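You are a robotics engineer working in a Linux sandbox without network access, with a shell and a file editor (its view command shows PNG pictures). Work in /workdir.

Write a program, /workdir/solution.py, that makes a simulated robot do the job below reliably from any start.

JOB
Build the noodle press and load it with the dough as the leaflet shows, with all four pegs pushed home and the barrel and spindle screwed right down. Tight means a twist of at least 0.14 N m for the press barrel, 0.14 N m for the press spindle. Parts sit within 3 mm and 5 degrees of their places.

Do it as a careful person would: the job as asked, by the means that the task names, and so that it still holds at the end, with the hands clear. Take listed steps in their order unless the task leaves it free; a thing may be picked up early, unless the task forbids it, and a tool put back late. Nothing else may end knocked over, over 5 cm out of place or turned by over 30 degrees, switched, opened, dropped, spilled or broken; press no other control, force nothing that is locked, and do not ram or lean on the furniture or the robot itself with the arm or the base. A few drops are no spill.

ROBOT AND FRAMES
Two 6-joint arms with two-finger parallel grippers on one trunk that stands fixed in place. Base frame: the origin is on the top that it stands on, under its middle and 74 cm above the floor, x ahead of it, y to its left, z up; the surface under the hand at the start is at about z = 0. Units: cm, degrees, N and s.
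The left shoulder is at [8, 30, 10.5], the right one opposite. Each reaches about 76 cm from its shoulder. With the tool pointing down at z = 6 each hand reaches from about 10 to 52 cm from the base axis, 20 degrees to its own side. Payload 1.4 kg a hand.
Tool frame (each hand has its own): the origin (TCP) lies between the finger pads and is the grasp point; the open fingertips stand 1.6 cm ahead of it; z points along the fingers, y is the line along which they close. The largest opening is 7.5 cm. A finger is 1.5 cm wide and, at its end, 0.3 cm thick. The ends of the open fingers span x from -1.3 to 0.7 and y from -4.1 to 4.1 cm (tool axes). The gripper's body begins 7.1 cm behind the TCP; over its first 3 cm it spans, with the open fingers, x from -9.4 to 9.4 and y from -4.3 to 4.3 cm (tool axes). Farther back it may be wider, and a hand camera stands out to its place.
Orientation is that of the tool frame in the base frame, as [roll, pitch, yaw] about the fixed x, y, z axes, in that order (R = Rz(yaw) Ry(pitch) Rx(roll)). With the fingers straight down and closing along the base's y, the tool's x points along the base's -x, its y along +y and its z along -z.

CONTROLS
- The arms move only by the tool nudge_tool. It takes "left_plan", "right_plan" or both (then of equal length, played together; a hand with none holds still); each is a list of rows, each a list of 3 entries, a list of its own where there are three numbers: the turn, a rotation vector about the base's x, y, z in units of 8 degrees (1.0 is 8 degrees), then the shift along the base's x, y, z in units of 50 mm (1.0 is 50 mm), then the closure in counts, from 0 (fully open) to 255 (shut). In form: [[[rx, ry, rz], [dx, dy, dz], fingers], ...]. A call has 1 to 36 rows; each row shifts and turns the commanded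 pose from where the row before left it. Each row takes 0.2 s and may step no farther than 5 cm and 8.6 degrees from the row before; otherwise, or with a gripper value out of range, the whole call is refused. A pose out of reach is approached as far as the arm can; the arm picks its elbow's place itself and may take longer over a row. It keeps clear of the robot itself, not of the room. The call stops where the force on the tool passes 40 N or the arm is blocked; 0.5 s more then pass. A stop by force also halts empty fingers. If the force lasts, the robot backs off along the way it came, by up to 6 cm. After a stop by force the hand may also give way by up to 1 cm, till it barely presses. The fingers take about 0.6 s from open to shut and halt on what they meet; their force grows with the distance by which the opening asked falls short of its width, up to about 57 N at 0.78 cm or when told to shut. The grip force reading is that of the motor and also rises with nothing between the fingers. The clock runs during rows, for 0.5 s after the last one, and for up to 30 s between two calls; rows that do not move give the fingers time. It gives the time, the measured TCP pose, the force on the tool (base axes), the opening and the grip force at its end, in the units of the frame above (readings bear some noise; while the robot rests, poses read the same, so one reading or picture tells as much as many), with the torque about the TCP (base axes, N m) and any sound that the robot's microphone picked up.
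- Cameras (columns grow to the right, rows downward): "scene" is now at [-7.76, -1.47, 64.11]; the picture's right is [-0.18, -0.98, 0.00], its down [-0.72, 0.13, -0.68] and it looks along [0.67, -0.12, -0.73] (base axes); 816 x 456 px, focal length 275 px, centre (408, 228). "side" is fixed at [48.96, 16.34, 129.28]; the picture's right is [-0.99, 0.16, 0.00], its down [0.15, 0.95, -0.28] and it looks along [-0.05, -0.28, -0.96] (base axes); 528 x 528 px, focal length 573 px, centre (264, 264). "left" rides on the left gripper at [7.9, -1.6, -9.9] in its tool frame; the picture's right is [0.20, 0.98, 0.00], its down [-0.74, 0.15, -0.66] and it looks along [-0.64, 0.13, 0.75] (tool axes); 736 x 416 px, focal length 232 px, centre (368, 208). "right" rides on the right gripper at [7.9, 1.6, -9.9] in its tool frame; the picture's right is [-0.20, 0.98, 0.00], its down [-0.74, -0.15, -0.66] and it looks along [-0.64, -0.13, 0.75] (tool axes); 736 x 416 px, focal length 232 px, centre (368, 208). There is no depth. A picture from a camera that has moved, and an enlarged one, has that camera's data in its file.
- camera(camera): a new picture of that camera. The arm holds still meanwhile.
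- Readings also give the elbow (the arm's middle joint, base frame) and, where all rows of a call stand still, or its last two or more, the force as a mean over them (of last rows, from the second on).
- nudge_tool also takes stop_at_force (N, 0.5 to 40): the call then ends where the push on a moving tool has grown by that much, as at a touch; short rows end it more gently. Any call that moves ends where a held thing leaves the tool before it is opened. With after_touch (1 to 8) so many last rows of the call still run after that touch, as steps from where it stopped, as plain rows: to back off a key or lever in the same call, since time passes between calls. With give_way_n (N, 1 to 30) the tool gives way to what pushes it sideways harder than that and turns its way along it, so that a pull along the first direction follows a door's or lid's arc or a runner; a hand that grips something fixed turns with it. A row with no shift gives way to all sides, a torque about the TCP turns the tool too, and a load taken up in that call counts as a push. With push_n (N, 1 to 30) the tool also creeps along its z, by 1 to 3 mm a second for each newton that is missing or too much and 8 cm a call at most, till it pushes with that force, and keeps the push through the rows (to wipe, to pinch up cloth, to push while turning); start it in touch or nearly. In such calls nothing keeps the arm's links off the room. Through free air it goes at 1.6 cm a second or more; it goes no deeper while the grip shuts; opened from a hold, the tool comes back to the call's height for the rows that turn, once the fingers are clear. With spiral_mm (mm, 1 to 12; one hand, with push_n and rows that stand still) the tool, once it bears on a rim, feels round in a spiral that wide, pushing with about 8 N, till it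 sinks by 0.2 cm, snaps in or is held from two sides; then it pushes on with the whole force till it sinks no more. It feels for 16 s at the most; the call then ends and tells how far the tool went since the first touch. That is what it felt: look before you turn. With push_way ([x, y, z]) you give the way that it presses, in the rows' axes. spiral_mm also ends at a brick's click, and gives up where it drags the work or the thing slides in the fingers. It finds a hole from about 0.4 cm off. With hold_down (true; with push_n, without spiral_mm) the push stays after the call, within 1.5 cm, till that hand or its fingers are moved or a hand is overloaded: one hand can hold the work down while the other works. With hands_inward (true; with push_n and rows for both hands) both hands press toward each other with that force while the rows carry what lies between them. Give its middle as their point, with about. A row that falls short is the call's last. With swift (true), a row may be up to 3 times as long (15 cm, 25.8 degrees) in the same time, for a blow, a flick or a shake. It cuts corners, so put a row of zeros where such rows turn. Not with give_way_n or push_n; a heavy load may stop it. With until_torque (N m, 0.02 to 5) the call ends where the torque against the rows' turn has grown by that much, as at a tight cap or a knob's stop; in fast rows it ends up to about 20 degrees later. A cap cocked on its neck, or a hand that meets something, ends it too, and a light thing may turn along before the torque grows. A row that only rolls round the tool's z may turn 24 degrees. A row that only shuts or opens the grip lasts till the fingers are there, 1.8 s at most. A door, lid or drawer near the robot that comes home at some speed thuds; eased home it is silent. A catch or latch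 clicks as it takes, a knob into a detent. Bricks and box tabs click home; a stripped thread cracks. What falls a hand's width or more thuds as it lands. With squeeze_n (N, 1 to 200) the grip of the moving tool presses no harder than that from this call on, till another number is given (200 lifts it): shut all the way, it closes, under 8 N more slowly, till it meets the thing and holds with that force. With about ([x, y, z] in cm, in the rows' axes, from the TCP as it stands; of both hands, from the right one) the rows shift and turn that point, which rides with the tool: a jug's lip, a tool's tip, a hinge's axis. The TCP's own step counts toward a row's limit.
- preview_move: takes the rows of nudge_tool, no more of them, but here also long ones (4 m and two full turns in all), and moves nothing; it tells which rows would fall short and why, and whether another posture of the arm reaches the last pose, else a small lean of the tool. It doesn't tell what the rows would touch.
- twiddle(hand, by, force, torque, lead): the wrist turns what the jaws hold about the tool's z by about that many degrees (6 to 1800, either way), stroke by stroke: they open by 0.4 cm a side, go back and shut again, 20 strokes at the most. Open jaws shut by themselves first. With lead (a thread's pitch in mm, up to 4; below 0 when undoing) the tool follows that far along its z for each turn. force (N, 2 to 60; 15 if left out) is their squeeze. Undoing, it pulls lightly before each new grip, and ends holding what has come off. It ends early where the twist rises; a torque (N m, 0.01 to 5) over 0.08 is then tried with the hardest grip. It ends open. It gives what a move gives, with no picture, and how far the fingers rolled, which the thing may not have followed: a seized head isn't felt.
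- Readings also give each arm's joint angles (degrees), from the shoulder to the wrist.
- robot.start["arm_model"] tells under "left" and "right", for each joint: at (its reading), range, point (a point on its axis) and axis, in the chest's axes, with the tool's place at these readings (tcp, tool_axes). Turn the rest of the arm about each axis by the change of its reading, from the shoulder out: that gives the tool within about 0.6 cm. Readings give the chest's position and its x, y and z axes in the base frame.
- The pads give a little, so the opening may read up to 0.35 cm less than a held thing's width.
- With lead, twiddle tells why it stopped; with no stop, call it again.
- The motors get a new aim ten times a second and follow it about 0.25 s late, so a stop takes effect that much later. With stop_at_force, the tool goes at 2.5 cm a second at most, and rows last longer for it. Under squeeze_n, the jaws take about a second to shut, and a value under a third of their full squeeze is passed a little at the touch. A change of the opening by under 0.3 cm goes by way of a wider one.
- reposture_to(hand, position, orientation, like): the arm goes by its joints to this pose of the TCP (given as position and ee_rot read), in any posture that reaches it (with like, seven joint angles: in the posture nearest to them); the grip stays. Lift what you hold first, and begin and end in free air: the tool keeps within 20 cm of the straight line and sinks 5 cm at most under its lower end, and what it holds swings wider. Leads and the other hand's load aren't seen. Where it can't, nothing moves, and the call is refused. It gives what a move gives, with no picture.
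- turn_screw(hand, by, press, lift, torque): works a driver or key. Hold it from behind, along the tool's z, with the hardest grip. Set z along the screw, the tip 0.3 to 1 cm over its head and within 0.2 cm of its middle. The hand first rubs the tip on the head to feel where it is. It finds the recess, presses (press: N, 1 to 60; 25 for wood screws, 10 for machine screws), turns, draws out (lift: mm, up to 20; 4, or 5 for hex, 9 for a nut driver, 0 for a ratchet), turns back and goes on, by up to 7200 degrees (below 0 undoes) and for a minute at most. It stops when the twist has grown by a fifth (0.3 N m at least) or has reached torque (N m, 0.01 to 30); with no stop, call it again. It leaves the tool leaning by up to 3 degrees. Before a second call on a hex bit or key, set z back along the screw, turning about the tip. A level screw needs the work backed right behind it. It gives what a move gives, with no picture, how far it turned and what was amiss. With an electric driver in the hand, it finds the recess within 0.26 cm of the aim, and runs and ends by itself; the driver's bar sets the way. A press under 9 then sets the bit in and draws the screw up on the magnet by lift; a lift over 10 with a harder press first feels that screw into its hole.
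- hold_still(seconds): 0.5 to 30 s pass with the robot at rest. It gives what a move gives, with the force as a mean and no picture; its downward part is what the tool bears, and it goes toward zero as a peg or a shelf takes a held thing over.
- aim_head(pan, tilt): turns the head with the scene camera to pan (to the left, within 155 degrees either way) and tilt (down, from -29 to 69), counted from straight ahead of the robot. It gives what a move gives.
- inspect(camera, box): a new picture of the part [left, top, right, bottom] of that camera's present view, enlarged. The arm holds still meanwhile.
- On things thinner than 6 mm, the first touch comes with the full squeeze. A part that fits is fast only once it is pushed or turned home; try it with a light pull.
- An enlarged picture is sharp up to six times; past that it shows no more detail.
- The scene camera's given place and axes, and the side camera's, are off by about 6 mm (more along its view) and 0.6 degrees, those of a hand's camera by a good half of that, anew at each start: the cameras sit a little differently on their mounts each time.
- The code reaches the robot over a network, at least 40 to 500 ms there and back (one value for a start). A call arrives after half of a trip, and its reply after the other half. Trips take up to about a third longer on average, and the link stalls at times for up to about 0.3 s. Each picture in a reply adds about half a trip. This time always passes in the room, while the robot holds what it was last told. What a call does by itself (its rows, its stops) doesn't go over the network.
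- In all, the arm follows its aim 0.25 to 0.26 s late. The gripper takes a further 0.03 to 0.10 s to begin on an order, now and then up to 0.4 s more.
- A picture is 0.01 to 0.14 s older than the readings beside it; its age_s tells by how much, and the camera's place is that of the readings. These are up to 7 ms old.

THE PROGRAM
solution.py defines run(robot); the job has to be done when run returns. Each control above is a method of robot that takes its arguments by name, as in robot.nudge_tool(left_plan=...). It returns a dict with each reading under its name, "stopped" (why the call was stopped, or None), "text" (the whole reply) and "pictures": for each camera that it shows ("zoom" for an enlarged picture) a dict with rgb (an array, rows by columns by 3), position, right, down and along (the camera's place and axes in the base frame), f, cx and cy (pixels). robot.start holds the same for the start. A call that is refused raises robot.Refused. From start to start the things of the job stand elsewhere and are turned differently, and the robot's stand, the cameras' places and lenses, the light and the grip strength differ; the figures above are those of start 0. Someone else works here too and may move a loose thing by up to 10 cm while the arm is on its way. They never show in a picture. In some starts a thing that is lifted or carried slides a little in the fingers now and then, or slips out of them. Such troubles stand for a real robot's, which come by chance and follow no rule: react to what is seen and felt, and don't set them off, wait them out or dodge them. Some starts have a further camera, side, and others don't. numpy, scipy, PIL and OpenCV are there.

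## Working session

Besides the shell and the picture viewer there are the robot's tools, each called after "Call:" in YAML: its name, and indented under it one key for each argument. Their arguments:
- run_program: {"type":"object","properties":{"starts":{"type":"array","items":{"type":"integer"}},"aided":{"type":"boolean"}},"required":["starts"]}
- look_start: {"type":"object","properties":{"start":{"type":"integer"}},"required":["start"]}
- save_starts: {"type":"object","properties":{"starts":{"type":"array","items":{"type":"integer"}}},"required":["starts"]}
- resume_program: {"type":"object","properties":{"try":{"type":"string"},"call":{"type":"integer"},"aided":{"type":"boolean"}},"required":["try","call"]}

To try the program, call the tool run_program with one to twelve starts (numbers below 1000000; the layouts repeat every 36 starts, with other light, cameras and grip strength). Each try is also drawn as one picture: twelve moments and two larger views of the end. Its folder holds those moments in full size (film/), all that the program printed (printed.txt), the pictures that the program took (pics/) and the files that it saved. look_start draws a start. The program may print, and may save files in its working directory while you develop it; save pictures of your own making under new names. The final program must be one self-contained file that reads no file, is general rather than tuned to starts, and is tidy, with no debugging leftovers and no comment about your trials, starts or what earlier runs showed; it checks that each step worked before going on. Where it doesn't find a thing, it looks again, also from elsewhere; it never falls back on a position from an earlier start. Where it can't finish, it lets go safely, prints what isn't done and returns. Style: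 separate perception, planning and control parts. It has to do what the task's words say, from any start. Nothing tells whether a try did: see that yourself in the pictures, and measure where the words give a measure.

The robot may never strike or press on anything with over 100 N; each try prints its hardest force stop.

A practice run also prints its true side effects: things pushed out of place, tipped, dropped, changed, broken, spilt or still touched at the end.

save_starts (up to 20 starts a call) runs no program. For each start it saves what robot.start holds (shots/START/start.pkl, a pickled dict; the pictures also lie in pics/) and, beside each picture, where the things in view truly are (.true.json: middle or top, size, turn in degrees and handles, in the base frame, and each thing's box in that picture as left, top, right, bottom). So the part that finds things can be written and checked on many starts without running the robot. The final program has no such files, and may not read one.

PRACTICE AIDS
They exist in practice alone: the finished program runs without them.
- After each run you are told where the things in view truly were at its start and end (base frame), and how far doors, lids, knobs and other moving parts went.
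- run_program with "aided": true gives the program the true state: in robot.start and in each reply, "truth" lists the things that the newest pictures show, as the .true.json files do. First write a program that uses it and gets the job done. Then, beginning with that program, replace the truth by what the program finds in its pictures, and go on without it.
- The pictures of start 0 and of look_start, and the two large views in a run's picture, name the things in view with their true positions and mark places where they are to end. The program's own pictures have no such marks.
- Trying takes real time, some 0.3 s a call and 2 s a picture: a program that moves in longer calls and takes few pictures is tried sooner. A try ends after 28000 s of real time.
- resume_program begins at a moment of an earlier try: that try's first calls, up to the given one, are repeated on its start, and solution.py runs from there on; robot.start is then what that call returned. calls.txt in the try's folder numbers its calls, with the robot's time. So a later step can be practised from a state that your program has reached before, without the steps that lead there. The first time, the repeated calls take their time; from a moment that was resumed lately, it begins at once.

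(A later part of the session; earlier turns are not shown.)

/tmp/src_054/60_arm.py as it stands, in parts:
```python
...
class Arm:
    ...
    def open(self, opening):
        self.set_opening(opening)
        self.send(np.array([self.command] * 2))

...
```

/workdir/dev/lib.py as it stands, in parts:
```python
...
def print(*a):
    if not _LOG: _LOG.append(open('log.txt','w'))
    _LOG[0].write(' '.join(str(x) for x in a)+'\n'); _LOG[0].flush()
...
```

```bash
cd /workdir && cat src/70_skills.py
```

```text
# ======================================================================
# Control: taking, carrying and setting down
# ======================================================================

class Hands:
    """The skills that move parts about the table."""

    def __init__(self, robot):
        self.robot, self.world = robot, World()
        self.arms = [Arm(robot, 'left'), Arm(robot, 'right')]
        self.eyes = Eyes(robot, self.world, self.arms)
        self.planner = Planner(self.world, self.arms)

    def fold_arms(self):
        """Draws both arms in and up, out of the scene camera's way, before anything is known of the table."""
        for arm in self.arms:
            heading = arm.q[0]
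            arm.set_opening(OPEN)
            for posture in ([heading, -18, 85, 80, 90, 0], np.r_[heading, FOLDED], Planner.PARK):
                arm.follow(np.array([posture]))

    def travel(self, arm, goal, opening=None):
        """Goes to a posture by a free way; the other arm makes room first."""
        for other in self.arms:
            if other is not arm:
                self.park(other)
        self.go(arm, goal, opening)

    def room(self, arm):
        other = self.other(arm)
        return Room(arm.model, self.world.bodies() + [(arm_shape(other.model, other.q), ORIGIN)])

    def go(self, arm, goal, opening=None):
        way = self.room(arm).route(arm.aim, goal, max(arm.opening, opening or 0), arm.load_points())
        if opening:
            arm.set_opening(opening)
        arm.follow(way[1:], 0.7 if arm.held else 1.0)

    def other(self, arm):
        return self.arms[1 - self.arms.index(arm)]

    @staticmethod
    def is_parked(arm):
        return np.abs(arm.aim - Planner.PARK).max() < 2

    def park(self, arm):
        if not self.is_parked(arm):
            self.go(arm, Planner.PARK)

    def calibrate(self, arm):
        """Lets the hand camera see the table from several postures, to learn the arm's errors."""
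        tray = self.world.one(FRAME_TRAY if arm.side == 'left' else FITTINGS_TRAY)
        base = self.world.one(BASE) or tray
        good = 0
        for target, variant in ((tray, 0), (tray, 1), (base, 2), (base, 1), (tray, 2), (base, 0), (tray, 3)):
            for posture in self.planner.viewpoints(arm, target.centre, variant)[:1]:
                self.travel(arm, posture, OPEN)
                if not arm.fingers_seen:
                    arm.fingers_seen = self.eyes.calibrate_fingers(arm)
                good += self.eyes.look(arm)
            if good == 4:
                return
        if good < 2:
            raise Stuck('the %s hand camera does not show the things on the table' % arm.side)

    def calibrate_arms(self):
        for arm in self.arms:
            self.calibrate(arm)

    def search(self, spots, blind):
        """Searches with the hands' cameras while parts are missing, first where the scene camera is blind."""
        worth = np.where(blind, 1.0, 0.06)
        options = self.world.missing() and [(arm, q, self.eyes.near_sight(arm, q, spots))
                                            for arm in self.arms for q in self.planner.lookouts(arm)]
        for _ in range(16):
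            if not self.world.missing() or not options:
                return
            gains = [worth @ shown * (0.7 if self.is_parked(arm) else 1.0) for arm, _, shown in options]
            arm, q, shown = options.pop(int(np.argmax(gains)))
            worth[shown] *= 0.15
            try:
                self.travel(arm, q, OPEN)
            except Stuck:
                continue
            self.eyes.search_near(arm)

    def examine(self, part):
        """Looks at a part from as near as a hand's camera safely gets."""
        corners = apply(part.T, part.shape.vertices())
        top = np.r_[part.centre[:2], corners[:, 2].max() + 0.5]
        options = [(length(arm.model.tool(q)[:3, 3] - top), arm, q) for arm in self.arms
                   for q in self.planner.lookouts(arm) if self.eyes.near_sight(arm, q, top[None])[0]]
        if options:
            _, arm, q = min(options, key=lambda option: option[0])
            self.travel(arm, q, OPEN)
            if not self.eyes.look(arm, part, corners):
                raise Mishap('the %s is not where it seemed to be' % part.kind.name, part)

    def back_out(self, arm):
        arm.slide(self.room(arm).way_out(arm.tool, arm.opening, arm.load_points()), free=not arm.held)

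    def clear_hands(self):
        """Gets both hands empty and out of the way."""
        for arm in self.arms:
            if not self.is_parked(arm):
                self.planner.shunned.append(arm.tool)
                self.back_out(arm)
            if arm.held:
                self.unload(arm)
        for arm in self.arms:
            self.park(arm)

    def unload(self, arm):
        """Sets the held part down. If it isn't in the hand as it seems to be, it is set down by feel."""
        for _ in range(3):
            try:
                return self.put_down(arm, self.planner.spot_for(arm))
            except (Mishap, Stuck) as trouble:
                if not arm.held:
                    raise
                if str(trouble) == HELD_BACK:
                    break
        room = self.room(arm)
        for tool in shift(np.outer(np.arange(0, 30, 1.5), -UP)) @ arm.tool:
            if arm.lag() > 0.8 or np.isinf(room.cost(tool[None], opening_for(arm.grip.width))[0]):
                break
            arm.slide(tool, 0.3, False)
        arm.aim = arm.q
        self.release(arm, arm.tool, FINGER_GAP)
        self.back_out(arm)

    def approach(self, arm, part, hold):
        """Brings the open hand before a part and looks at it; gives the hold as it is now."""
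        opening = opening_for(hold.grip.width)
        self.travel(arm, arm.model.solve(hold.back), opening)
        for _ in range(3):
            before = part.T
            if not self.eyes.look(arm, part, apply(part.T, part.shape.vertices()) if part.kind.bulk < 12 else None):
                raise Mishap('the %s is not where it was' % part.kind.name, part)
            motion = part.T @ inverse(before)
            hold = hold._replace(tool=motion @ hold.tool, back=motion @ hold.back, part=motion @ hold.part)
            move, turn = distance_between(arm.tool, hold.back)
            if move > 1.5 or turn > 12 or tilt_of(motion) > 7:
                raise Mishap('the %s is not as it was' % part.kind.name)
            if move < 0.6 and turn < 4:
                break
            arm.slide(hold.back)
        return hold

    def pick(self, arm, part, hold):
        kind, hold = part.kind, self.approach(arm, part, hold)
        way_in = step_between(hold.tool, hold.back)
        arm.settle(moved(hold.tool, way_in * 0.4), 0.15, 2)
        arm.slide(moved(hold.tool, way_in * 0.03), 0.2)
        if arm.off(hold.tool) > 0.25:
            arm.slide(moved(hold.tool, way_in * 0.03), 0.2)
        if kind is BASE:      # its ring is so low that the fingertips have to rest on the board
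            arm.slide(shift(-0.4 * UP) @ hold.tool, 0.1, False)
        arm.shut(kind.squeeze, hold.grip.width - kind.give - 0.1 if kind.give else 0.0)
        if not -max(0.55, kind.give) < arm.opening - hold.grip.width < (0.14 if tilt_of(hold.part) < 4 else 0.35):
            gripped = arm.opening
            arm.open(opening_for(max(gripped, hold.grip.width)))
            arm.slide(hold.back)
            suspect = part if gripped < 0.4 else None
            raise Mishap('the fingers shut to %.1f cm on the %s' % (gripped, kind.name), suspect)
        planned = inverse(hold.grip.pose)
        off = step_between(planned, inverse(arm.tool) @ hold.part) * [0, 1, 0, 1, 0, 1]
        self.world.things.remove(part)
        part.T, arm.grip = moved(planned, off), hold.grip
        arm.carry(part)
        for offset in way_up(kind, hold.part, self.world.bodies()):
            arm.slide(shift(offset) @ hold.tool, 0.15 if kind is BASE else 0.3)

    def put_down(self, arm, T):
        """Sets the held part on the table at T."""
        part = arm.held
        for _ in range(3):
            grip = arm.grip
            hold, = self.planner.on_table(arm, part, T, [grip])
            if np.isinf(hold.cost):
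                raise Mishap('the %s cannot be set down there' % part.kind.name)
            self.travel(arm, arm.model.solve(shift(lift_for(part.kind) * UP) @ hold.tool))
            self.eyes.look(arm)
            if arm.grip is grip:
                break
        tool = hold.part @ inverse(part.T)
        arm.settle(shift(0.8 * UP) @ tool, 0.3, 2)
        arm.slide(shift(-0.12 * UP) @ tool, 0.15, False)
        self.release(arm, tool @ inverse(hold.tool) @ hold.back, FINGER_GAP)
        part.T = hold.part
        if part.kind.falls_to(part.T)[1] < 5:
            part.T = shift(-self.world.height_of(part) * UP) @ part.T
            self.world.things.append(part)
        else:
            self.eyes.search_near(arm)

    @staticmethod
    def release(arm, back, gap):
        """Lets the surface take the held part's weight, opens, and backs off."""
        arm.carry(None)
        arm.follow(arm.aim[None], 0.2, False)
        arm.open(opening_for(arm.grip.width, gap))
        arm.slide(back)

    def make(self, move):
        self.pick(move.arm, move.part, move.take)
        if move.put is not None:
            self.put_down(move.arm, move.put)
```

```bash
cd /workdir && cat > dev/mont.py <<'E'
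import sys,glob
from PIL import Image, ImageDraw
run=sys.argv[1]; nums=[int(a) for a in sys.argv[2:]]
fs=[]
for n in nums:
    fs+=sorted(glob.glob('runs/%s/pics/%03d_*.png'%(run,n)))
W,H=500,340; cols=3
im=Image.new('RGB',(W*cols,H*((len(fs)+cols-1)//cols)))
for i,f in enumerate(fs):
    p=Image.open(f).convert('RGB'); p.thumbnail((W,H)); ImageDraw.Draw(p).text((3,3),f.split('/')[-1],fill=(255,0,0)); im.paste(p,(W*(i%cols),H*(i//cols)))
im.save('pics/a.jpg',quality=88)
E
python dev/mont.py 057_start27 434 443 451 455 458 462 469 472 475
```

```text
(no output)
```

View /workdir/pics/a.jpg

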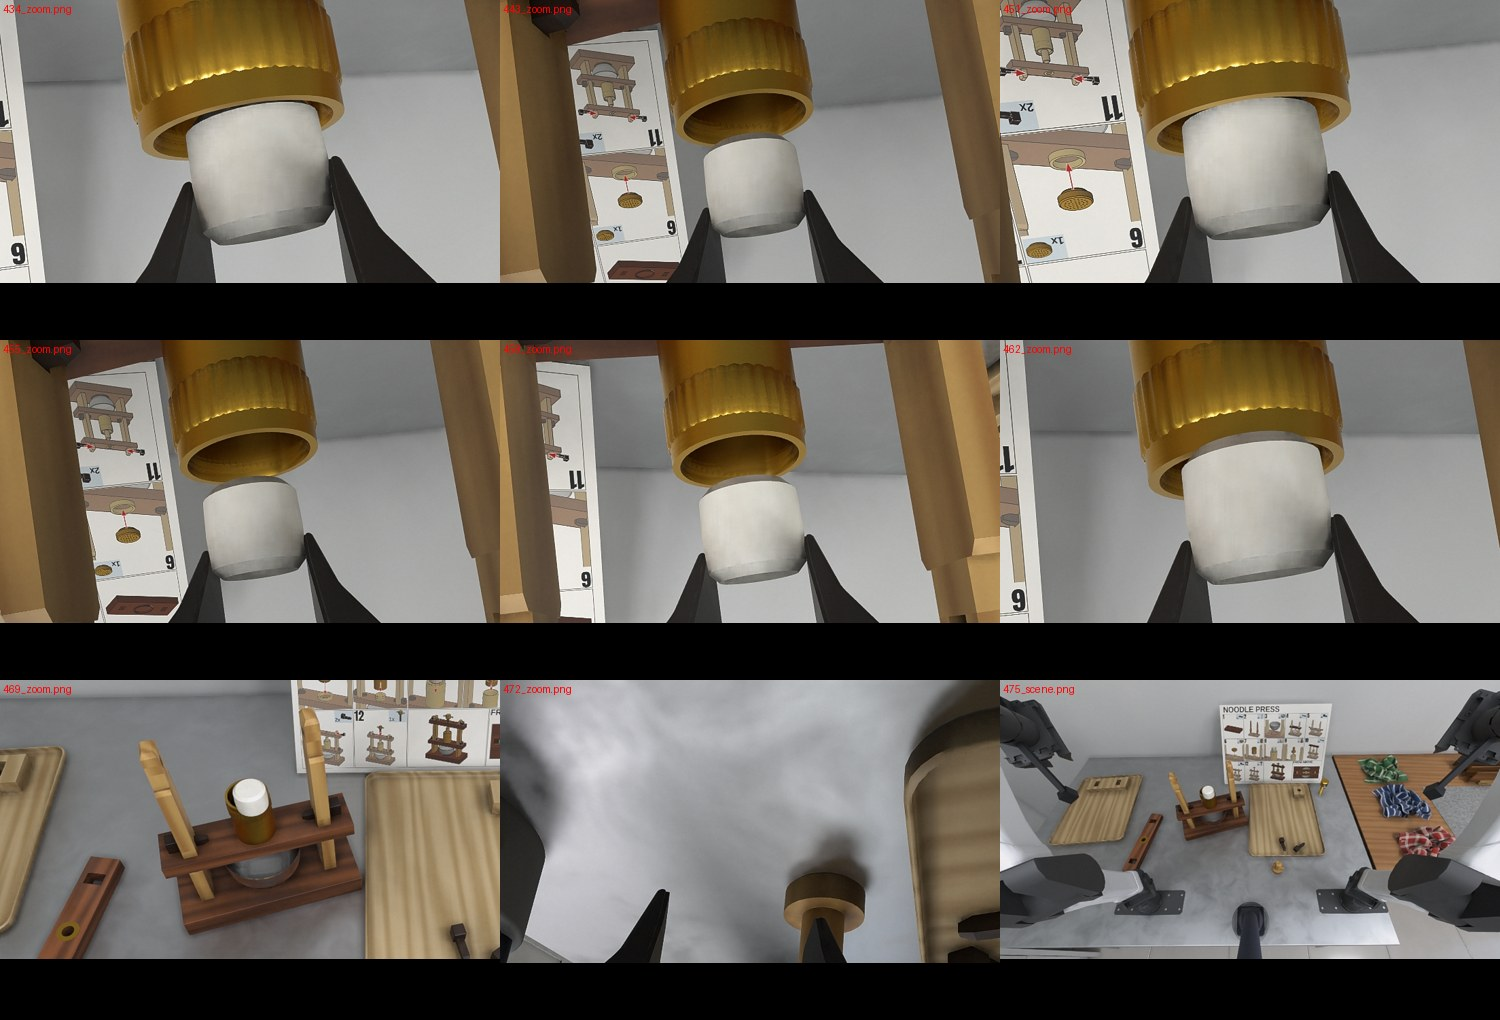

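```bash
cd /workdir && diff -ru /tmp/src_054 src | grep -v "^Only" | head -400
```

```text
diff -ru /tmp/src_054/10_geometry.py src/10_geometry.py
--- /tmp/src_054/10_geometry.py	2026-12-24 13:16:08.045563598 +0000
+++ src/10_geometry.py	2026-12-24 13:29:50.253824097 +0000
@@ -140,13 +140,6 @@
     return np.diag(np.r_[np.broadcast_to(turn, 3) * RAD, np.broadcast_to(move, 3)] ** 2)
 
 
-def carried_over(cov, offset):
-    """The covariance of a step for a point that lies at an offset from the one that it is given for."""
-    lever = np.eye(6)
-    lever[3:, :3] = np.cross(np.eye(3), offset).T
-    return lever @ cov @ lever.T
-
-
 def along(corners, spacing):
     """Points on a chain of straight lines, no farther apart than spacing."""
     corners = np.asarray(corners, float)
diff -ru /tmp/src_054/30_fit.py src/30_fit.py
--- /tmp/src_054/30_fit.py	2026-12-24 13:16:08.044621297 +0000
+++ src/30_fit.py	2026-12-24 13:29:50.254701877 +0000
@@ -36,14 +36,6 @@
         p = self.local(points)
         return self.centre + self.f * p[..., :2] / np.maximum(p[..., 2:], 1e-3)
 
-    def rays(self, pixels):
-        p = (np.asarray(pixels, float) - self.centre) / self.f
-        return np.concatenate([p, np.ones(p.shape[:-1] + (1,))], -1) @ self.camera.T[:3, :3].T
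-
-    def on_plane(self, pixels, z):
-        rays = self.rays(pixels)
-        return self.eye + rays * ((z - self.eye[2]) / np.minimum(rays[..., 2:], -1e-3))
-
     def inside(self, pixels, border=3):
         return np.all((pixels >= border) & (pixels <= self.size - 1 - border), -1)
 
diff -ru /tmp/src_054/40_eyes.py src/40_eyes.py
--- /tmp/src_054/40_eyes.py	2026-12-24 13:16:08.045730998 +0000
+++ src/40_eyes.py	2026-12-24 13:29:50.255032747 +0000
@@ -22,6 +22,12 @@
     return {'rgb': rgb, 'f': f, 'cx': cx, 'cy': cy}
 
 
+def held_spread(part, swing, slide):
+    """The doubt about a part that may swing and slide between the pads; a post's flat sides keep it from turning."""
+    turn = 0.3 if part.kind is POST else 0.8
+    return spread((turn, swing, turn), (slide, 0.05 + slide / 16, slide))
+
+
 class Eyes:
     """Keeps the world and the arms' models up to date with what the cameras show."""
     SEEN, HELD = 0.45, 0.3      # how well a view has to bear out a thing on the table, and one in the hand
@@ -59,7 +65,8 @@
         tiles = [self.enlarged('scene', view, np.array(corner), corner + tile) for corner in itertools.product(xs, ys)]
         return View(stitch(wide, tiles, zoom), self.scene, self.arm_covers())
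 
-    def sights(self, view, estimates):
+    @staticmethod
+    def sights(view, estimates):
         """A sight for each thing whose middle is in view; estimates maps things to their poses."""
         pairs = [(thing.shape, estimate) for thing, estimate in estimates.items()]
         sights = {}
@@ -144,8 +151,7 @@
         held, to_tool = arm.held, inverse(arm.tool)
         covers = [(thing.shape, to_tool @ thing.T, 0.1) for thing in self.world.things]
         sights = [Sight(view.seen_from(Estimate(arm.model.mount), covers), held.shape, held) for view in views]
-        firm = (0.8, 0.4, 0.8)      # a part seen end-on hardly shows its lean, so that is trusted till it has slipped
-        doubts = [spread(firm, (0.15, 0.06, 0.15)), spread(firm, (0.8, 0.1, 0.8)), spread((3, 12, 5), (0.7, 0.15, 0.7))]
+        doubts = [held_spread(held, 0.4, 0.15), held_spread(held, 0.4, 0.8), spread((3, 12, 5), (0.7, 0.15, 0.7))]
         if held.kind.give:      # its squashed outline says little about its distance
             axis = np.r_[0, 0, 0, held.T[:3, 2]]
             doubts = [spread(0.5, 0.02) + np.outer(axis, axis) * slide ** 2 for slide in (0.15, 0.5)] + doubts[2:]
@@ -170,11 +176,11 @@
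         qualities, poses = [quality], [held.T]
         for slide, swing in [(0, 0), *itertools.product((0.5, 1.0, 1.5, 2.0), (-7, 0, 7))]:
             held.T = shift(slide * down) @ rot_y(swing) @ arm.taken
-            held.cov = spread((0.8, 2 if slide else 0.4, 0.8), (0.3, 0.06, 0.3))
+            held.cov = held_spread(held, 2, 0.3) if slide else held_spread(held, 0.4, 0.15)
             qualities.append(fit(sights, (0.35, 0.18, 0.09))[-1] - (0.07 if slide else 0.01))
             poses.append(held.T)
         best = np.argmax(qualities)
-        if held.kind.bulk > 12 and distance_between(arm.taken, poses[best])[1] > 2:
+        if held.kind.bulk > 20 and distance_between(arm.taken, poses[best])[1] > 2:
             best = np.argmax(np.add(qualities, self.rate_from_head(arm, poses)))
         held.T, held.cov = poses[best], None
         return qualities[best]
diff -ru /tmp/src_054/54_planner.py src/54_planner.py
--- /tmp/src_054/54_planner.py	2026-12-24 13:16:08.045759838 +0000
+++ src/54_planner.py	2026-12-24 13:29:50.255390698 +0000
@@ -177,7 +177,8 @@
                 & (from_site > away_from_site) & (from_way > 2.2))
         return poses[free], (0.4 * (3 - gap) + 2 * np.exp(-from_site / 6))[free]
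 
-    def reach_costs(self, arm, kind, poses, holds):
+    @staticmethod
+    def reach_costs(arm, kind, poses, holds):
         """For each hold's grip and each pose, a first guess at the cost from the arm's reach alone."""
         turns = kind.turns[::2] if len(kind.turns) > 2 else kind.turns
         room = Room(arm.model, [])
diff -ru /tmp/src_054/70_skills.py src/70_skills.py
--- /tmp/src_054/70_skills.py	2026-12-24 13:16:08.045786148 +0000
+++ src/70_skills.py	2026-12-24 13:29:50.255639018 +0000
@@ -196,7 +196,8 @@
         else:
             self.eyes.search_near(arm)
 
-    def release(self, arm, back, gap):
+    @staticmethod
+    def release(arm, back, gap):
         """Lets the surface take the held part's weight, opens, and backs off."""
         arm.carry(None)
         arm.follow(arm.aim[None], 0.2, False)
diff -ru /tmp/src_054/80_job.py src/80_job.py
--- /tmp/src_054/80_job.py	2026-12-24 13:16:08.045806328 +0000
+++ src/80_job.py	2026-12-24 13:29:50.256135698 +0000
@@ -87,7 +87,7 @@
     """The skills that put the parts together."""
     SNUG, TIGHT = 0.18, 0.2      # N m: where a stroke stops, and what counts as tight for all the reading's error
     PEG_HOME = 3.25              # a peg's head and its post together are no wider than this
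-    AIMS = 0.1, 0.35, -0.2, 0.6, -0.45      # cm beyond where a narrow seat seems to be, try after try
+    AIMS = 0, -0.5, 0.35, -0.85, 0.6      # cm beyond a narrow seat, try after try; a blocked part skids outward
 
     @property
     def press(self):
@@ -216,6 +216,7 @@
         """Brings the held part into its seat, and keeps hold of it."""
         grip = fitting = None
         aims = np.multiply(self.AIMS, seat.kind in (POST, BED, DIE, BEAM, SPINDLE))
+        aims += 0.1 * (seat.kind in (DIE, SPINDLE))
         for _ in range(6):
             if arm.grip is not grip:
                 grip = arm.grip
@@ -380,13 +381,14 @@
 
 
 class Job(Builder):
-    """The leaflet's steps in their order."""
+    """The leaflet's steps in their order; turning the spindle works the upper pegs loose, so they come up again."""
+    STEPS = LEAFLET_ORDER + [seat for seat in LEAFLET_ORDER if seat.kind is PEG and seat.pose[2, 3] > BEAM_Z]
     TRIES = 9
-    TROUBLES = Mishap, Stuck, np.linalg.LinAlgError
+    TROUBLES = Mishap, Stuck, ValueError      # the last is raised by a fit or a plan that has no solution
 
     def __init__(self, robot):
         super().__init__(robot)
-        self.steps_left = list(LEAFLET_ORDER)
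+        self.steps_left = list(self.STEPS)
 
     def insist(self, step, seat=None):
         """Does a step; after a mishap it takes stock and tries again."""
@@ -447,16 +449,6 @@
         while self.steps_left:
             self.insist(self.do_step, self.steps_left[0])
             del self.steps_left[0]
-        self.secure_pegs()
-
-    def secure_pegs(self):
-        """Pushes the upper pegs home once more, since turning the spindle works them loose."""
-        for seat in LEAFLET_ORDER:
-            if seat.kind is PEG and seat.pose[2, 3] > BEAM_Z:
-                try:
-                    self.push_home(seat)
-                except self.TROUBLES as error:
-                    self.report(error)
 
     def withdraw(self):
         """Sets down what is held and takes both hands away."""
diff -ru /tmp/src_054/90_run.py src/90_run.py
--- /tmp/src_054/90_run.py	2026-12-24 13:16:08.045935528 +0000
+++ src/90_run.py	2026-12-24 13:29:50.256399798 +0000
@@ -5,7 +5,7 @@
     try:
         job.build()
         print('The press is built and loaded.')
-    except Job.TROUBLES as trouble:
+    except Exception as trouble:      # whatever has ended the job, the hands still have to let go
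         print('Giving up: %s.' % trouble)
-        print('Not done: %s.' % ', '.join(seat.name for seat in job.steps_left))
+        print('Not done: %s.' % ', '.join(dict.fromkeys(seat.name for seat in job.steps_left)))
     job.withdraw()
```

```bash
cd /workdir && sed -n 1,295p src/40_eyes.py
```

```text
# ======================================================================
# Perception: looking with the robot's cameras
# ======================================================================

def camera_pose(picture):
    T = shift(picture['position'])
    T[:3, :3] = Rotation.from_matrix(np.c_[picture['right'], picture['down'], picture['along']]).as_matrix()
    return T


def stitch(wide, tiles, zoom):
    """One large picture from a wide one and enlarged parts of it."""
    size = tuple(np.round(np.array(wide['rgb'].shape[1::-1]) * zoom).astype(int))
    rgb = cv2.resize(wide['rgb'], size, interpolation=cv2.INTER_CUBIC)
    cx, cy, f = wide['cx'] * zoom, wide['cy'] * zoom, wide['f'] * zoom
    for tile in tiles:
        k = tile['f'] / f
        M = np.array([[k, 0, tile['cx'] - 0.5 - k * (cx - 0.5)], [0, k, tile['cy'] - 0.5 - k * (cy - 0.5)]])
        cv2.warpAffine(tile['rgb'], M, size, rgb, cv2.INTER_LINEAR | cv2.WARP_INVERSE_MAP, cv2.BORDER_TRANSPARENT)
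    return {'rgb': rgb, 'f': f, 'cx': cx, 'cy': cy}


def held_spread(part, swing, slide):
    """The doubt about a part that may swing and slide between the pads; a post's flat sides keep it from turning."""
    turn = 0.3 if part.kind is POST else 0.8
    return spread((turn, swing, turn), (slide, 0.05 + slide / 16, slide))


class Eyes:
    """Keeps the world and the arms' models up to date with what the cameras show."""
    SEEN, HELD = 0.45, 0.3      # how well a view has to bear out a thing on the table, and one in the hand
    NEAR = 30.0      # a hand's camera finds things up to so far away

    def __init__(self, robot, world, arms):
        self.robot, self.world, self.arms = robot, world, arms
        self.scene = None      # the scene camera; the head stays where it is, so its pose is learnt once
        self.lenses = {camera: View(picture, None) for camera, picture in robot.start['pictures'].items()}

    def picture(self, camera):
        return self.robot.camera(camera=camera)['pictures'][camera]

    def enlarged(self, camera, view, low, high):
        """An enlarged picture that takes in these corners (pixels) of a camera's view."""
        size = view.size * np.clip(np.max((high - low) / view.size), 0.17, 1.0)
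        corner = np.clip((low + high - size) / 2, 0, view.size - size)
        box = [int(round(value)) for value in np.r_[corner, corner + size]]
        return self.robot.inspect(camera=camera, box=box)['pictures']['zoom']

    def arm_covers(self, without=None):
        covers = [(arm_shape(arm.model, arm.q), ORIGIN, 0.4) for arm in self.arms if arm is not without]
        return covers + [(ARM_FEET, ORIGIN, 0.3)]

    def survey(self, area=TABLE):
        """A sharp view of an area of the table by the scene camera."""
        wide = self.picture('scene')
        self.scene = self.scene or Estimate(camera_pose(wide))
        view = self.lenses['scene'] = View(wide, self.scene)
        pixels = view.project(np.r_[grid(*area, 2.0), [(52, np.clip(y, *area[:, 1]), 26) for y in (0, 60)]])
        low, high = np.clip([pixels.min(0), pixels.max(0)], 0, view.size)
        zoom = 8 / 3
        tile = view.size / zoom
        xs, ys = (np.linspace(a, max(a, b - t), int(np.ceil((b - a) / t))) for a, b, t in zip(low, high, tile))
        tiles = [self.enlarged('scene', view, np.array(corner), corner + tile) for corner in itertools.product(xs, ys)]
        return View(stitch(wide, tiles, zoom), self.scene, self.arm_covers())

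    @staticmethod
    def sights(view, estimates):
        """A sight for each thing whose middle is in view; estimates maps things to their poses."""
        pairs = [(thing.shape, estimate) for thing, estimate in estimates.items()]
        sights = {}
        for thing, estimate in estimates.items():
            points = apply(estimate.T, thing.shape.vertices())
            if np.any(view.inside(view.project(points), -150) & (view.local(points)[:, 2] > 3)):
                sights[thing] = Sight(view, thing.shape, estimate, [pair for pair in pairs if pair[1] is not estimate])
        return sights

    def map_table(self):
        """Finds trays and parts afresh, and settles the scene camera's pose by all of them together."""
        self.scene, self.world.things = None, []
        view = self.survey()
        finder = Finder(view, self.world)
        finder.find_trays()
        finder.find(KIT)
        for thing in self.world.things:
            thing.cov = resting_spread(self.world, thing, 2, 8)
        self.scene.cov = spread(0.3, 0.3)
        fit(list(self.sights(view, {thing: thing for thing in self.world.things}).values()))
        for estimate in self.world.things + [self.scene]:
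            estimate.cov = None
        self.world.rack_posts()
        return self.blind_spots(finder)

    def review_table(self):
        """Looks the table over anew; gives the spots on it that the scene camera doesn't show."""
        finder = Finder(self.survey(), self.world)
        finder.review()
        finder.find(self.world.missing())
        self.world.rack_posts()
        return self.blind_spots(finder)

    def blind_spots(self, finder):
        spots = grid(*TABLE, 2.5) + UP
        spots = spots[self.world.over_table(spots, 1.5) & (Obstacles(self.world.bodies()).gap(spots[:, None]) > 0.5)]
        return spots, ~finder.shows(spots)

    def search_near(self, arm):
        """Looks for the missing parts with a hand's camera."""
        views = self.hand_views(arm)
        self.place_camera(arm, views)
        eye = views[0].eye[:2]
        area = np.clip([eye - self.NEAR, eye + self.NEAR], *TABLE)
        Finder(views[0], self.world).find(self.world.missing(), area)

    def near_sight(self, arm, q, spots):
        """Which spots a hand's camera would show from close by, with the arm in a posture."""
        camera = Estimate(arm.model.tool(q) @ arm.model.mount)
        covers = [(shape, T, 0.0) for shape, T in self.world.bodies()] + [(hand_shape(OPEN), arm.model.tool(q), 0.5)]
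        view = self.lenses[arm.side].seen_from(camera, covers)
        view.riders = []
        shown = (view.inside(view.project(spots), 30) & (view.local(spots)[:, 2] > 3)
                 & (np.linalg.norm(spots[:, :2] - view.eye[:2], axis=1) < self.NEAR - 3))
        shown[shown] = ~view.covered(spots[shown])
        return shown

    def calibrate_fingers(self, arm):
        """Learns how the hand camera sits from its picture of the open fingers."""
        mount = Estimate(arm.model.mount, spread(0.3, 0.3))
        sight = Sight(View(self.picture(arm.side), mount), finger_outline(), Estimate(ORIGIN))
        align([sight], mount)
        quality, = fit([sight], (0.3, 0.15, 0.1), {mount: arm.model.mount})
        if quality > self.SEEN:
            arm.model.mount = mount.T
        return quality > self.SEEN

    def hand_views(self, arm, focus=None):
        """The hand camera's view, and an enlarged one of the points of focus."""
        camera, back = arm.model.camera(arm.q), inverse(arm.model.mount)
        riders = [(hand_shape(arm.opening), back, 0.12)]
        views = [View(self.picture(arm.side), camera, self.arm_covers(arm), riders)]
        self.lenses[arm.side] = views[0]
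        if focus is not None:
            pixels = views[0].project(focus)
            picture = self.enlarged(arm.side, views[0], pixels.min(0) - 25, pixels.max(0) + 25)
            views.append(View(picture, camera, views[0].covers, riders))
        return views

    def measure_held(self, arm, views):
        """Corrects where the held part sits in the hand; gives how well the views show it."""
        held, to_tool = arm.held, inverse(arm.tool)
        covers = [(thing.shape, to_tool @ thing.T, 0.1) for thing in self.world.things]
        sights = [Sight(view.seen_from(Estimate(arm.model.mount), covers), held.shape, held) for view in views]
        doubts = [held_spread(held, 0.4, 0.15), held_spread(held, 0.4, 0.8), spread((3, 12, 5), (0.7, 0.15, 0.7))]
        if held.kind.give:      # its squashed outline says little about its distance
            axis = np.r_[0, 0, 0, held.T[:3, 2]]
            doubts = [spread(0.5, 0.02) + np.outer(axis, axis) * slide ** 2 for slide in (0.15, 0.5)] + doubts[2:]
        held.T = arm.taken
        good = 0.5 if held.kind.give else 0.62
        quality = locate(sights, held, doubts, (0.35, 0.18, 0.09), good)
        if quality < good + 0.12:
            quality = self.find_slid(arm, sights, quality)
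        if quality < self.HELD:
            held.T = arm.taken
        if np.any(np.greater(distance_between(arm.taken, held.T), (0.45, 2))):
            arm.taken = held.T
        if np.any(np.greater(distance_between(inverse(arm.grip.pose), held.T), (0.8, 7))):
            arm.grip = arm.grip._replace(pose=inverse(held.T))
        for view in views:
            view.riders.append((held.shape, inverse(arm.model.mount) @ held.T, 0.1))
        return quality

    def find_slid(self, arm, sights, quality):
        """Tries the poses to which the held part may have slid and swung, and keeps one that fits clearly better."""
        held, down = arm.held, -arm.tool[2, :3] * (1, 0, 1)
        qualities, poses = [quality], [held.T]
        for slide, swing in [(0, 0), *itertools.product((0.5, 1.0, 1.5, 2.0), (-7, 0, 7))]:
            held.T = shift(slide * down) @ rot_y(swing) @ arm.taken
            held.cov = held_spread(held, 2, 0.3) if slide else held_spread(held, 0.4, 0.15)
            qualities.append(fit(sights, (0.35, 0.18, 0.09))[-1] - (0.07 if slide else 0.01))
            poses.append(held.T)
        best = np.argmax(qualities)
        if held.kind.bulk > 20 and distance_between(arm.taken, poses[best])[1] > 2:
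            best = np.argmax(np.add(qualities, self.rate_from_head(arm, poses)))
        held.T, held.cov = poses[best], None
        return qualities[best]

    def rate_from_head(self, arm, poses):
        """How well the scene camera, which sees a long part from end to end, bears out these poses in the hand."""
        shape, others = arm.held.shape, [(thing.shape, thing) for thing in self.world.things]
        view = self.head_view(apply(arm.tool @ arm.taken, shape.vertices()))
        view.camera.cov = None
        sights = [Sight(view, shape, Estimate(arm.tool @ T, spread(0.4, 0.35)), others) for T in poses]
        for sight in sights:
            align([sight], sight.pose, 400)
        return [fit([sight])[0] for sight in sights]

    def place_camera(self, arm, views, loose=()):
        """Fits the hand camera to the known things, and teaches the arm's model; loose things don't count."""
        camera = views[0].camera
        start, doubt = camera.T, camera.cov
        for press in filter(self.world.is_press, self.world.things):
            press.T = level(shift(-press.T[2, 3] * UP) @ press.T)
        best = None
        for wide in (False, True):
            estimates = {thing: Estimate(thing.T, resting_spread(self.world, thing, 0.2, 0.7))
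                         for thing in self.world.things}
            for thing in loose:
                if thing and (wide or not self.world.is_press(thing)):
                    estimates[thing].cov = resting_spread(self.world, thing, 1.0, 8)
            by_view = [self.sights(view, estimates) for view in views]
            camera.T, camera.cov = start, 4 * doubt
            if wide:
                align(list(by_view[0].values()), camera)
            camera.cov = doubt
            sights = [sight for sights in by_view for sight in sights.values()]
            fit(sights, (0.5, 0.25, 0.1), {camera: start})
            weight = sum(sight.weights.sum() for sight in sights)
            quality = sum(sight.weights @ sight.support for sight in sights) / (weight + 10)
            if best is None or quality > best[0]:
                best = quality, camera.T, camera.cov, estimates, by_view
            if quality > 0.62:
                break
        quality, camera.T, camera.cov, estimates, by_view = best
        if quality > 0.35:
            arm.model.learn(arm.q, camera)
        else:
            camera.T = start
        camera.cov = None
        return quality, estimates

    def measure(self, thing, views, doubts):
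        """Corrects a thing's pose if the views show it; gives how well they do."""
        estimate = Estimate(thing.T)
        others = [(other.shape, other) for other in self.world.things if other is not thing]
        sights = [Sight(view, thing.shape, estimate, others) for view in views]
        quality = locate(sights, estimate, doubts, (0.4, 0.2, 0.09), 0.66)
        if thing.kind is SPINDLE:
            quality = find_bar(sights, estimate, 0.55)
        if quality > self.SEEN:
            thing.T = estimate.T
            self.world.set_on_floor(thing, views[0].eye - thing.centre)
        return quality

    def identify(self, thing, views, least):
        """Tries all the ways in which a part may lie about here; gives how well the best of them fits."""
        finder, best = Finder(views[0], self.world, SHADED_COLOURS), (least, thing.T)
        area = thing.centre[:2] + np.multiply([[-1], [1]], max(2.5, thing.kind.bulk / 6))
        self.world.things.remove(thing)
        for rest in thing.kind.rests:
            odds = 0.05 if rest is ORIGIN and not thing.upright() else -0.08
            for T in finder.guesses(thing.kind, rest, area)[:max(2, int(thing.kind.bulk / 4))]:
                trial = Thing(thing.kind, T)
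                if finder.rate(trial, self.world.things) > self.SEEN and not finder.clashes(trial):
                    quality = self.measure(trial, views, [resting_spread(self.world, trial, 0.4, 8)] * 2) + odds
                    best = max(best, (quality, trial.T), key=lambda pair: pair[0])
        self.world.things.append(thing)
        quality, thing.T = best
        return quality

    def look(self, arm, thing=None, focus=None):
        """Looks with a hand's camera; tells whether it shows the held part, and the thing if one is given."""
        views = self.hand_views(arm, focus)
        if arm.held and self.measure_held(arm, views) < self.HELD:
            return False
        edge_on = thing and thing.kind is POST and thing.upright()
        quality, estimates = self.place_camera(arm, views, [] if edge_on else [thing])
        if not thing:
            return bool(arm.held) or quality > self.SEEN
        before, thing.T = thing.T, estimates[thing].T
        if edge_on:
            for tray in self.world.all(FRAME_TRAY):
                thing.T = racked(thing.T, estimates[tray].T)
            doubts = [edge_on_spread(thing.T, move) for move in (0.25, 0.8)]
        else:
            near = (0.2, 0.8) if self.world.is_press(thing) else (0.4, 3)
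            doubts = [resting_spread(self.world, thing, *size) for size in (near, (0.8, min(15, 80 / thing.kind.bulk)))]
        quality = self.measure(thing, views, doubts)
        if not thing.upright() or (thing.kind.bulk < 12 and quality < 0.68):
            quality = self.identify(thing, views, quality)
        if quality <= self.SEEN:
            thing.T = before
        return quality > self.SEEN

    def head_view(self, focus):
        """An enlarged view of some points by the scene camera, whose pose may be corrected by what it shows."""
        wide = self.lenses['scene']
        pixels = wide.project(focus)
        picture = self.enlarged('scene', wide, pixels.min(0) - 15, pixels.max(0) + 15)
        return View(picture, Estimate(self.scene.T, spread(0.2, 0.3)), self.arm_covers())

    def look_from_head(self, arm, focus):
        """Measures the held part against the press with the scene camera; tells whether it shows both."""
        if self.measure_held(arm, self.hand_views(arm)) < self.HELD:
            return False
```

```bash
cd /workdir && for s in 31 32; do echo $s; python - <<E
import glob,numpy as np
from PIL import Image
out=[]
for f in sorted(glob.glob('runs/057_start$s/pics/*_zoom.png')):
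    a=np.array(Image.open(f).convert('RGB').resize((92,52))).astype(int)
    out.append(f.split('/')[-1][:3])
print(' '.join(sorted(x.split('/')[-1][:-4] for x in glob.glob('runs/057_start$s/pics/*.png') if 380<int(x.split('/')[-1][:3])<620)))
E
done; cat dev/b.sh; cat dev/r1.py | head -150
```

```text
31
383_left 384_zoom 397_left 398_zoom 412_left 413_zoom 430_left 431_zoom 437_left 438_zoom 446_left 447_zoom 451_right 452_zoom 460_right 461_zoom 463_right 464_zoom 471_right 472_zoom 477_right 478_zoom 480_right 481_zoom 484_right 485_zoom 488_right 489_zoom 491_right 492_zoom 499_right 500_zoom 506_zoom 509_right 510_zoom 516_right 517_zoom 532_right 533_zoom 536_scene 537_zoom 538_zoom 539_zoom 540_zoom 541_zoom 542_zoom 543_zoom 544_zoom 545_zoom 547_left 548_zoom 554_left 555_zoom 566_left 567_zoom 570_scene 571_zoom 572_zoom 573_zoom 574_zoom 575_zoom 576_zoom 577_zoom 578_zoom 579_zoom 581_right 582_zoom 590_right 591_zoom 604_right 605_zoom 614_right 615_zoom
32
381_zoom 395_left 396_zoom 410_left 411_zoom 422_left 423_zoom 431_left 432_zoom 436_right 437_zoom 444_right 445_zoom 447_right 448_zoom 453_right 454_zoom 461_zoom 463_right 464_zoom 470_right 471_zoom 473_right 474_zoom 484_right 485_zoom 489_scene 490_zoom 491_zoom 492_zoom 493_zoom 494_zoom 495_zoom 496_zoom 497_zoom 498_zoom 500_left 501_zoom 504_scene 505_zoom 506_zoom 507_zoom 508_zoom 509_zoom 510_zoom 511_zoom 512_zoom 513_zoom 515_left 516_zoom 522_left 523_zoom 535_left 536_zoom 540_scene 541_zoom 542_zoom 543_zoom 544_zoom 545_zoom 546_zoom 547_zoom 548_zoom 549_zoom 551_left 552_zoom 559_left 560_zoom 570_left 571_zoom 574_scene 575_zoom 576_zoom 577_zoom 578_zoom 579_zoom 580_zoom 581_zoom 582_zoom 583_zoom 585_right 586_zoom 592_right 593_zoom 603_right 604_zoom 607_scene 608_zoom 609_zoom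 610_zoom 611_zoom 612_zoom 613_zoom 614_zoom 615_zoom 616_zoom 618_right 619_zoom
#!/bin/sh
# builds solution.py from src, the harness and a dev script
cd /workdir; cat src/*.py dev/harness.py "$@" > solution.py; python -c "import ast;ast.parse(open('/workdir/solution.py').read())"
Job.TRIES=9
def _id(seat): return LEAFLET_ORDER.index(seat)
wrapm(Builder,'fit_part',lambda s,r,dt,seat: dump(s,'s%02d'%_id(seat)))
for _n in ('push_home','screw_down'): wrapm(Builder,_n,lambda s,r,dt,seat: dump(s,'t%02d'%_id(seat)))
def run(robot):
    job=Job(Rob(robot))
    try:
        at=resume(job)
        if not at:
            job.get_ready(); dump(job,'ready'); at='ready'
        if at=='ready':
            job.insist(job.place_base); dump(job,'base')
        job.planner.reserved=job.planner.site[None]
        done=len(job.world.seated)
        if at[0]=='s' and (LEAFLET_ORDER[done-1].kind is PEG or LEAFLET_ORDER[done-1].kind in TURNING_GRIPS): done-=1
        job.steps_left=Job.STEPS[done:]
        job.assemble(); job.withdraw(); log('DONE'); print('DONE')
    except Exception: log(_tb.format_exc()); print(_tb.format_exc()[-100:])
_search0=Hands.search
def _search(self,*a):
    _search0(self,*a)
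    _ST['ns']=_ST.get('ns',0)+1 if self.world.missing() else 0
    if _ST['ns']>2: raise SystemError('dev: search failed thrice')
Hands.search=_search
```

```bash
cd /workdir && python dev/mont.py 057_start31 464 472 478 481 485 489 492 500 506 && cp pics/a.jpg pics/b.jpg && python dev/mont.py 057_start32 437 444 445 448 454 461
```

```text
(no output)
```

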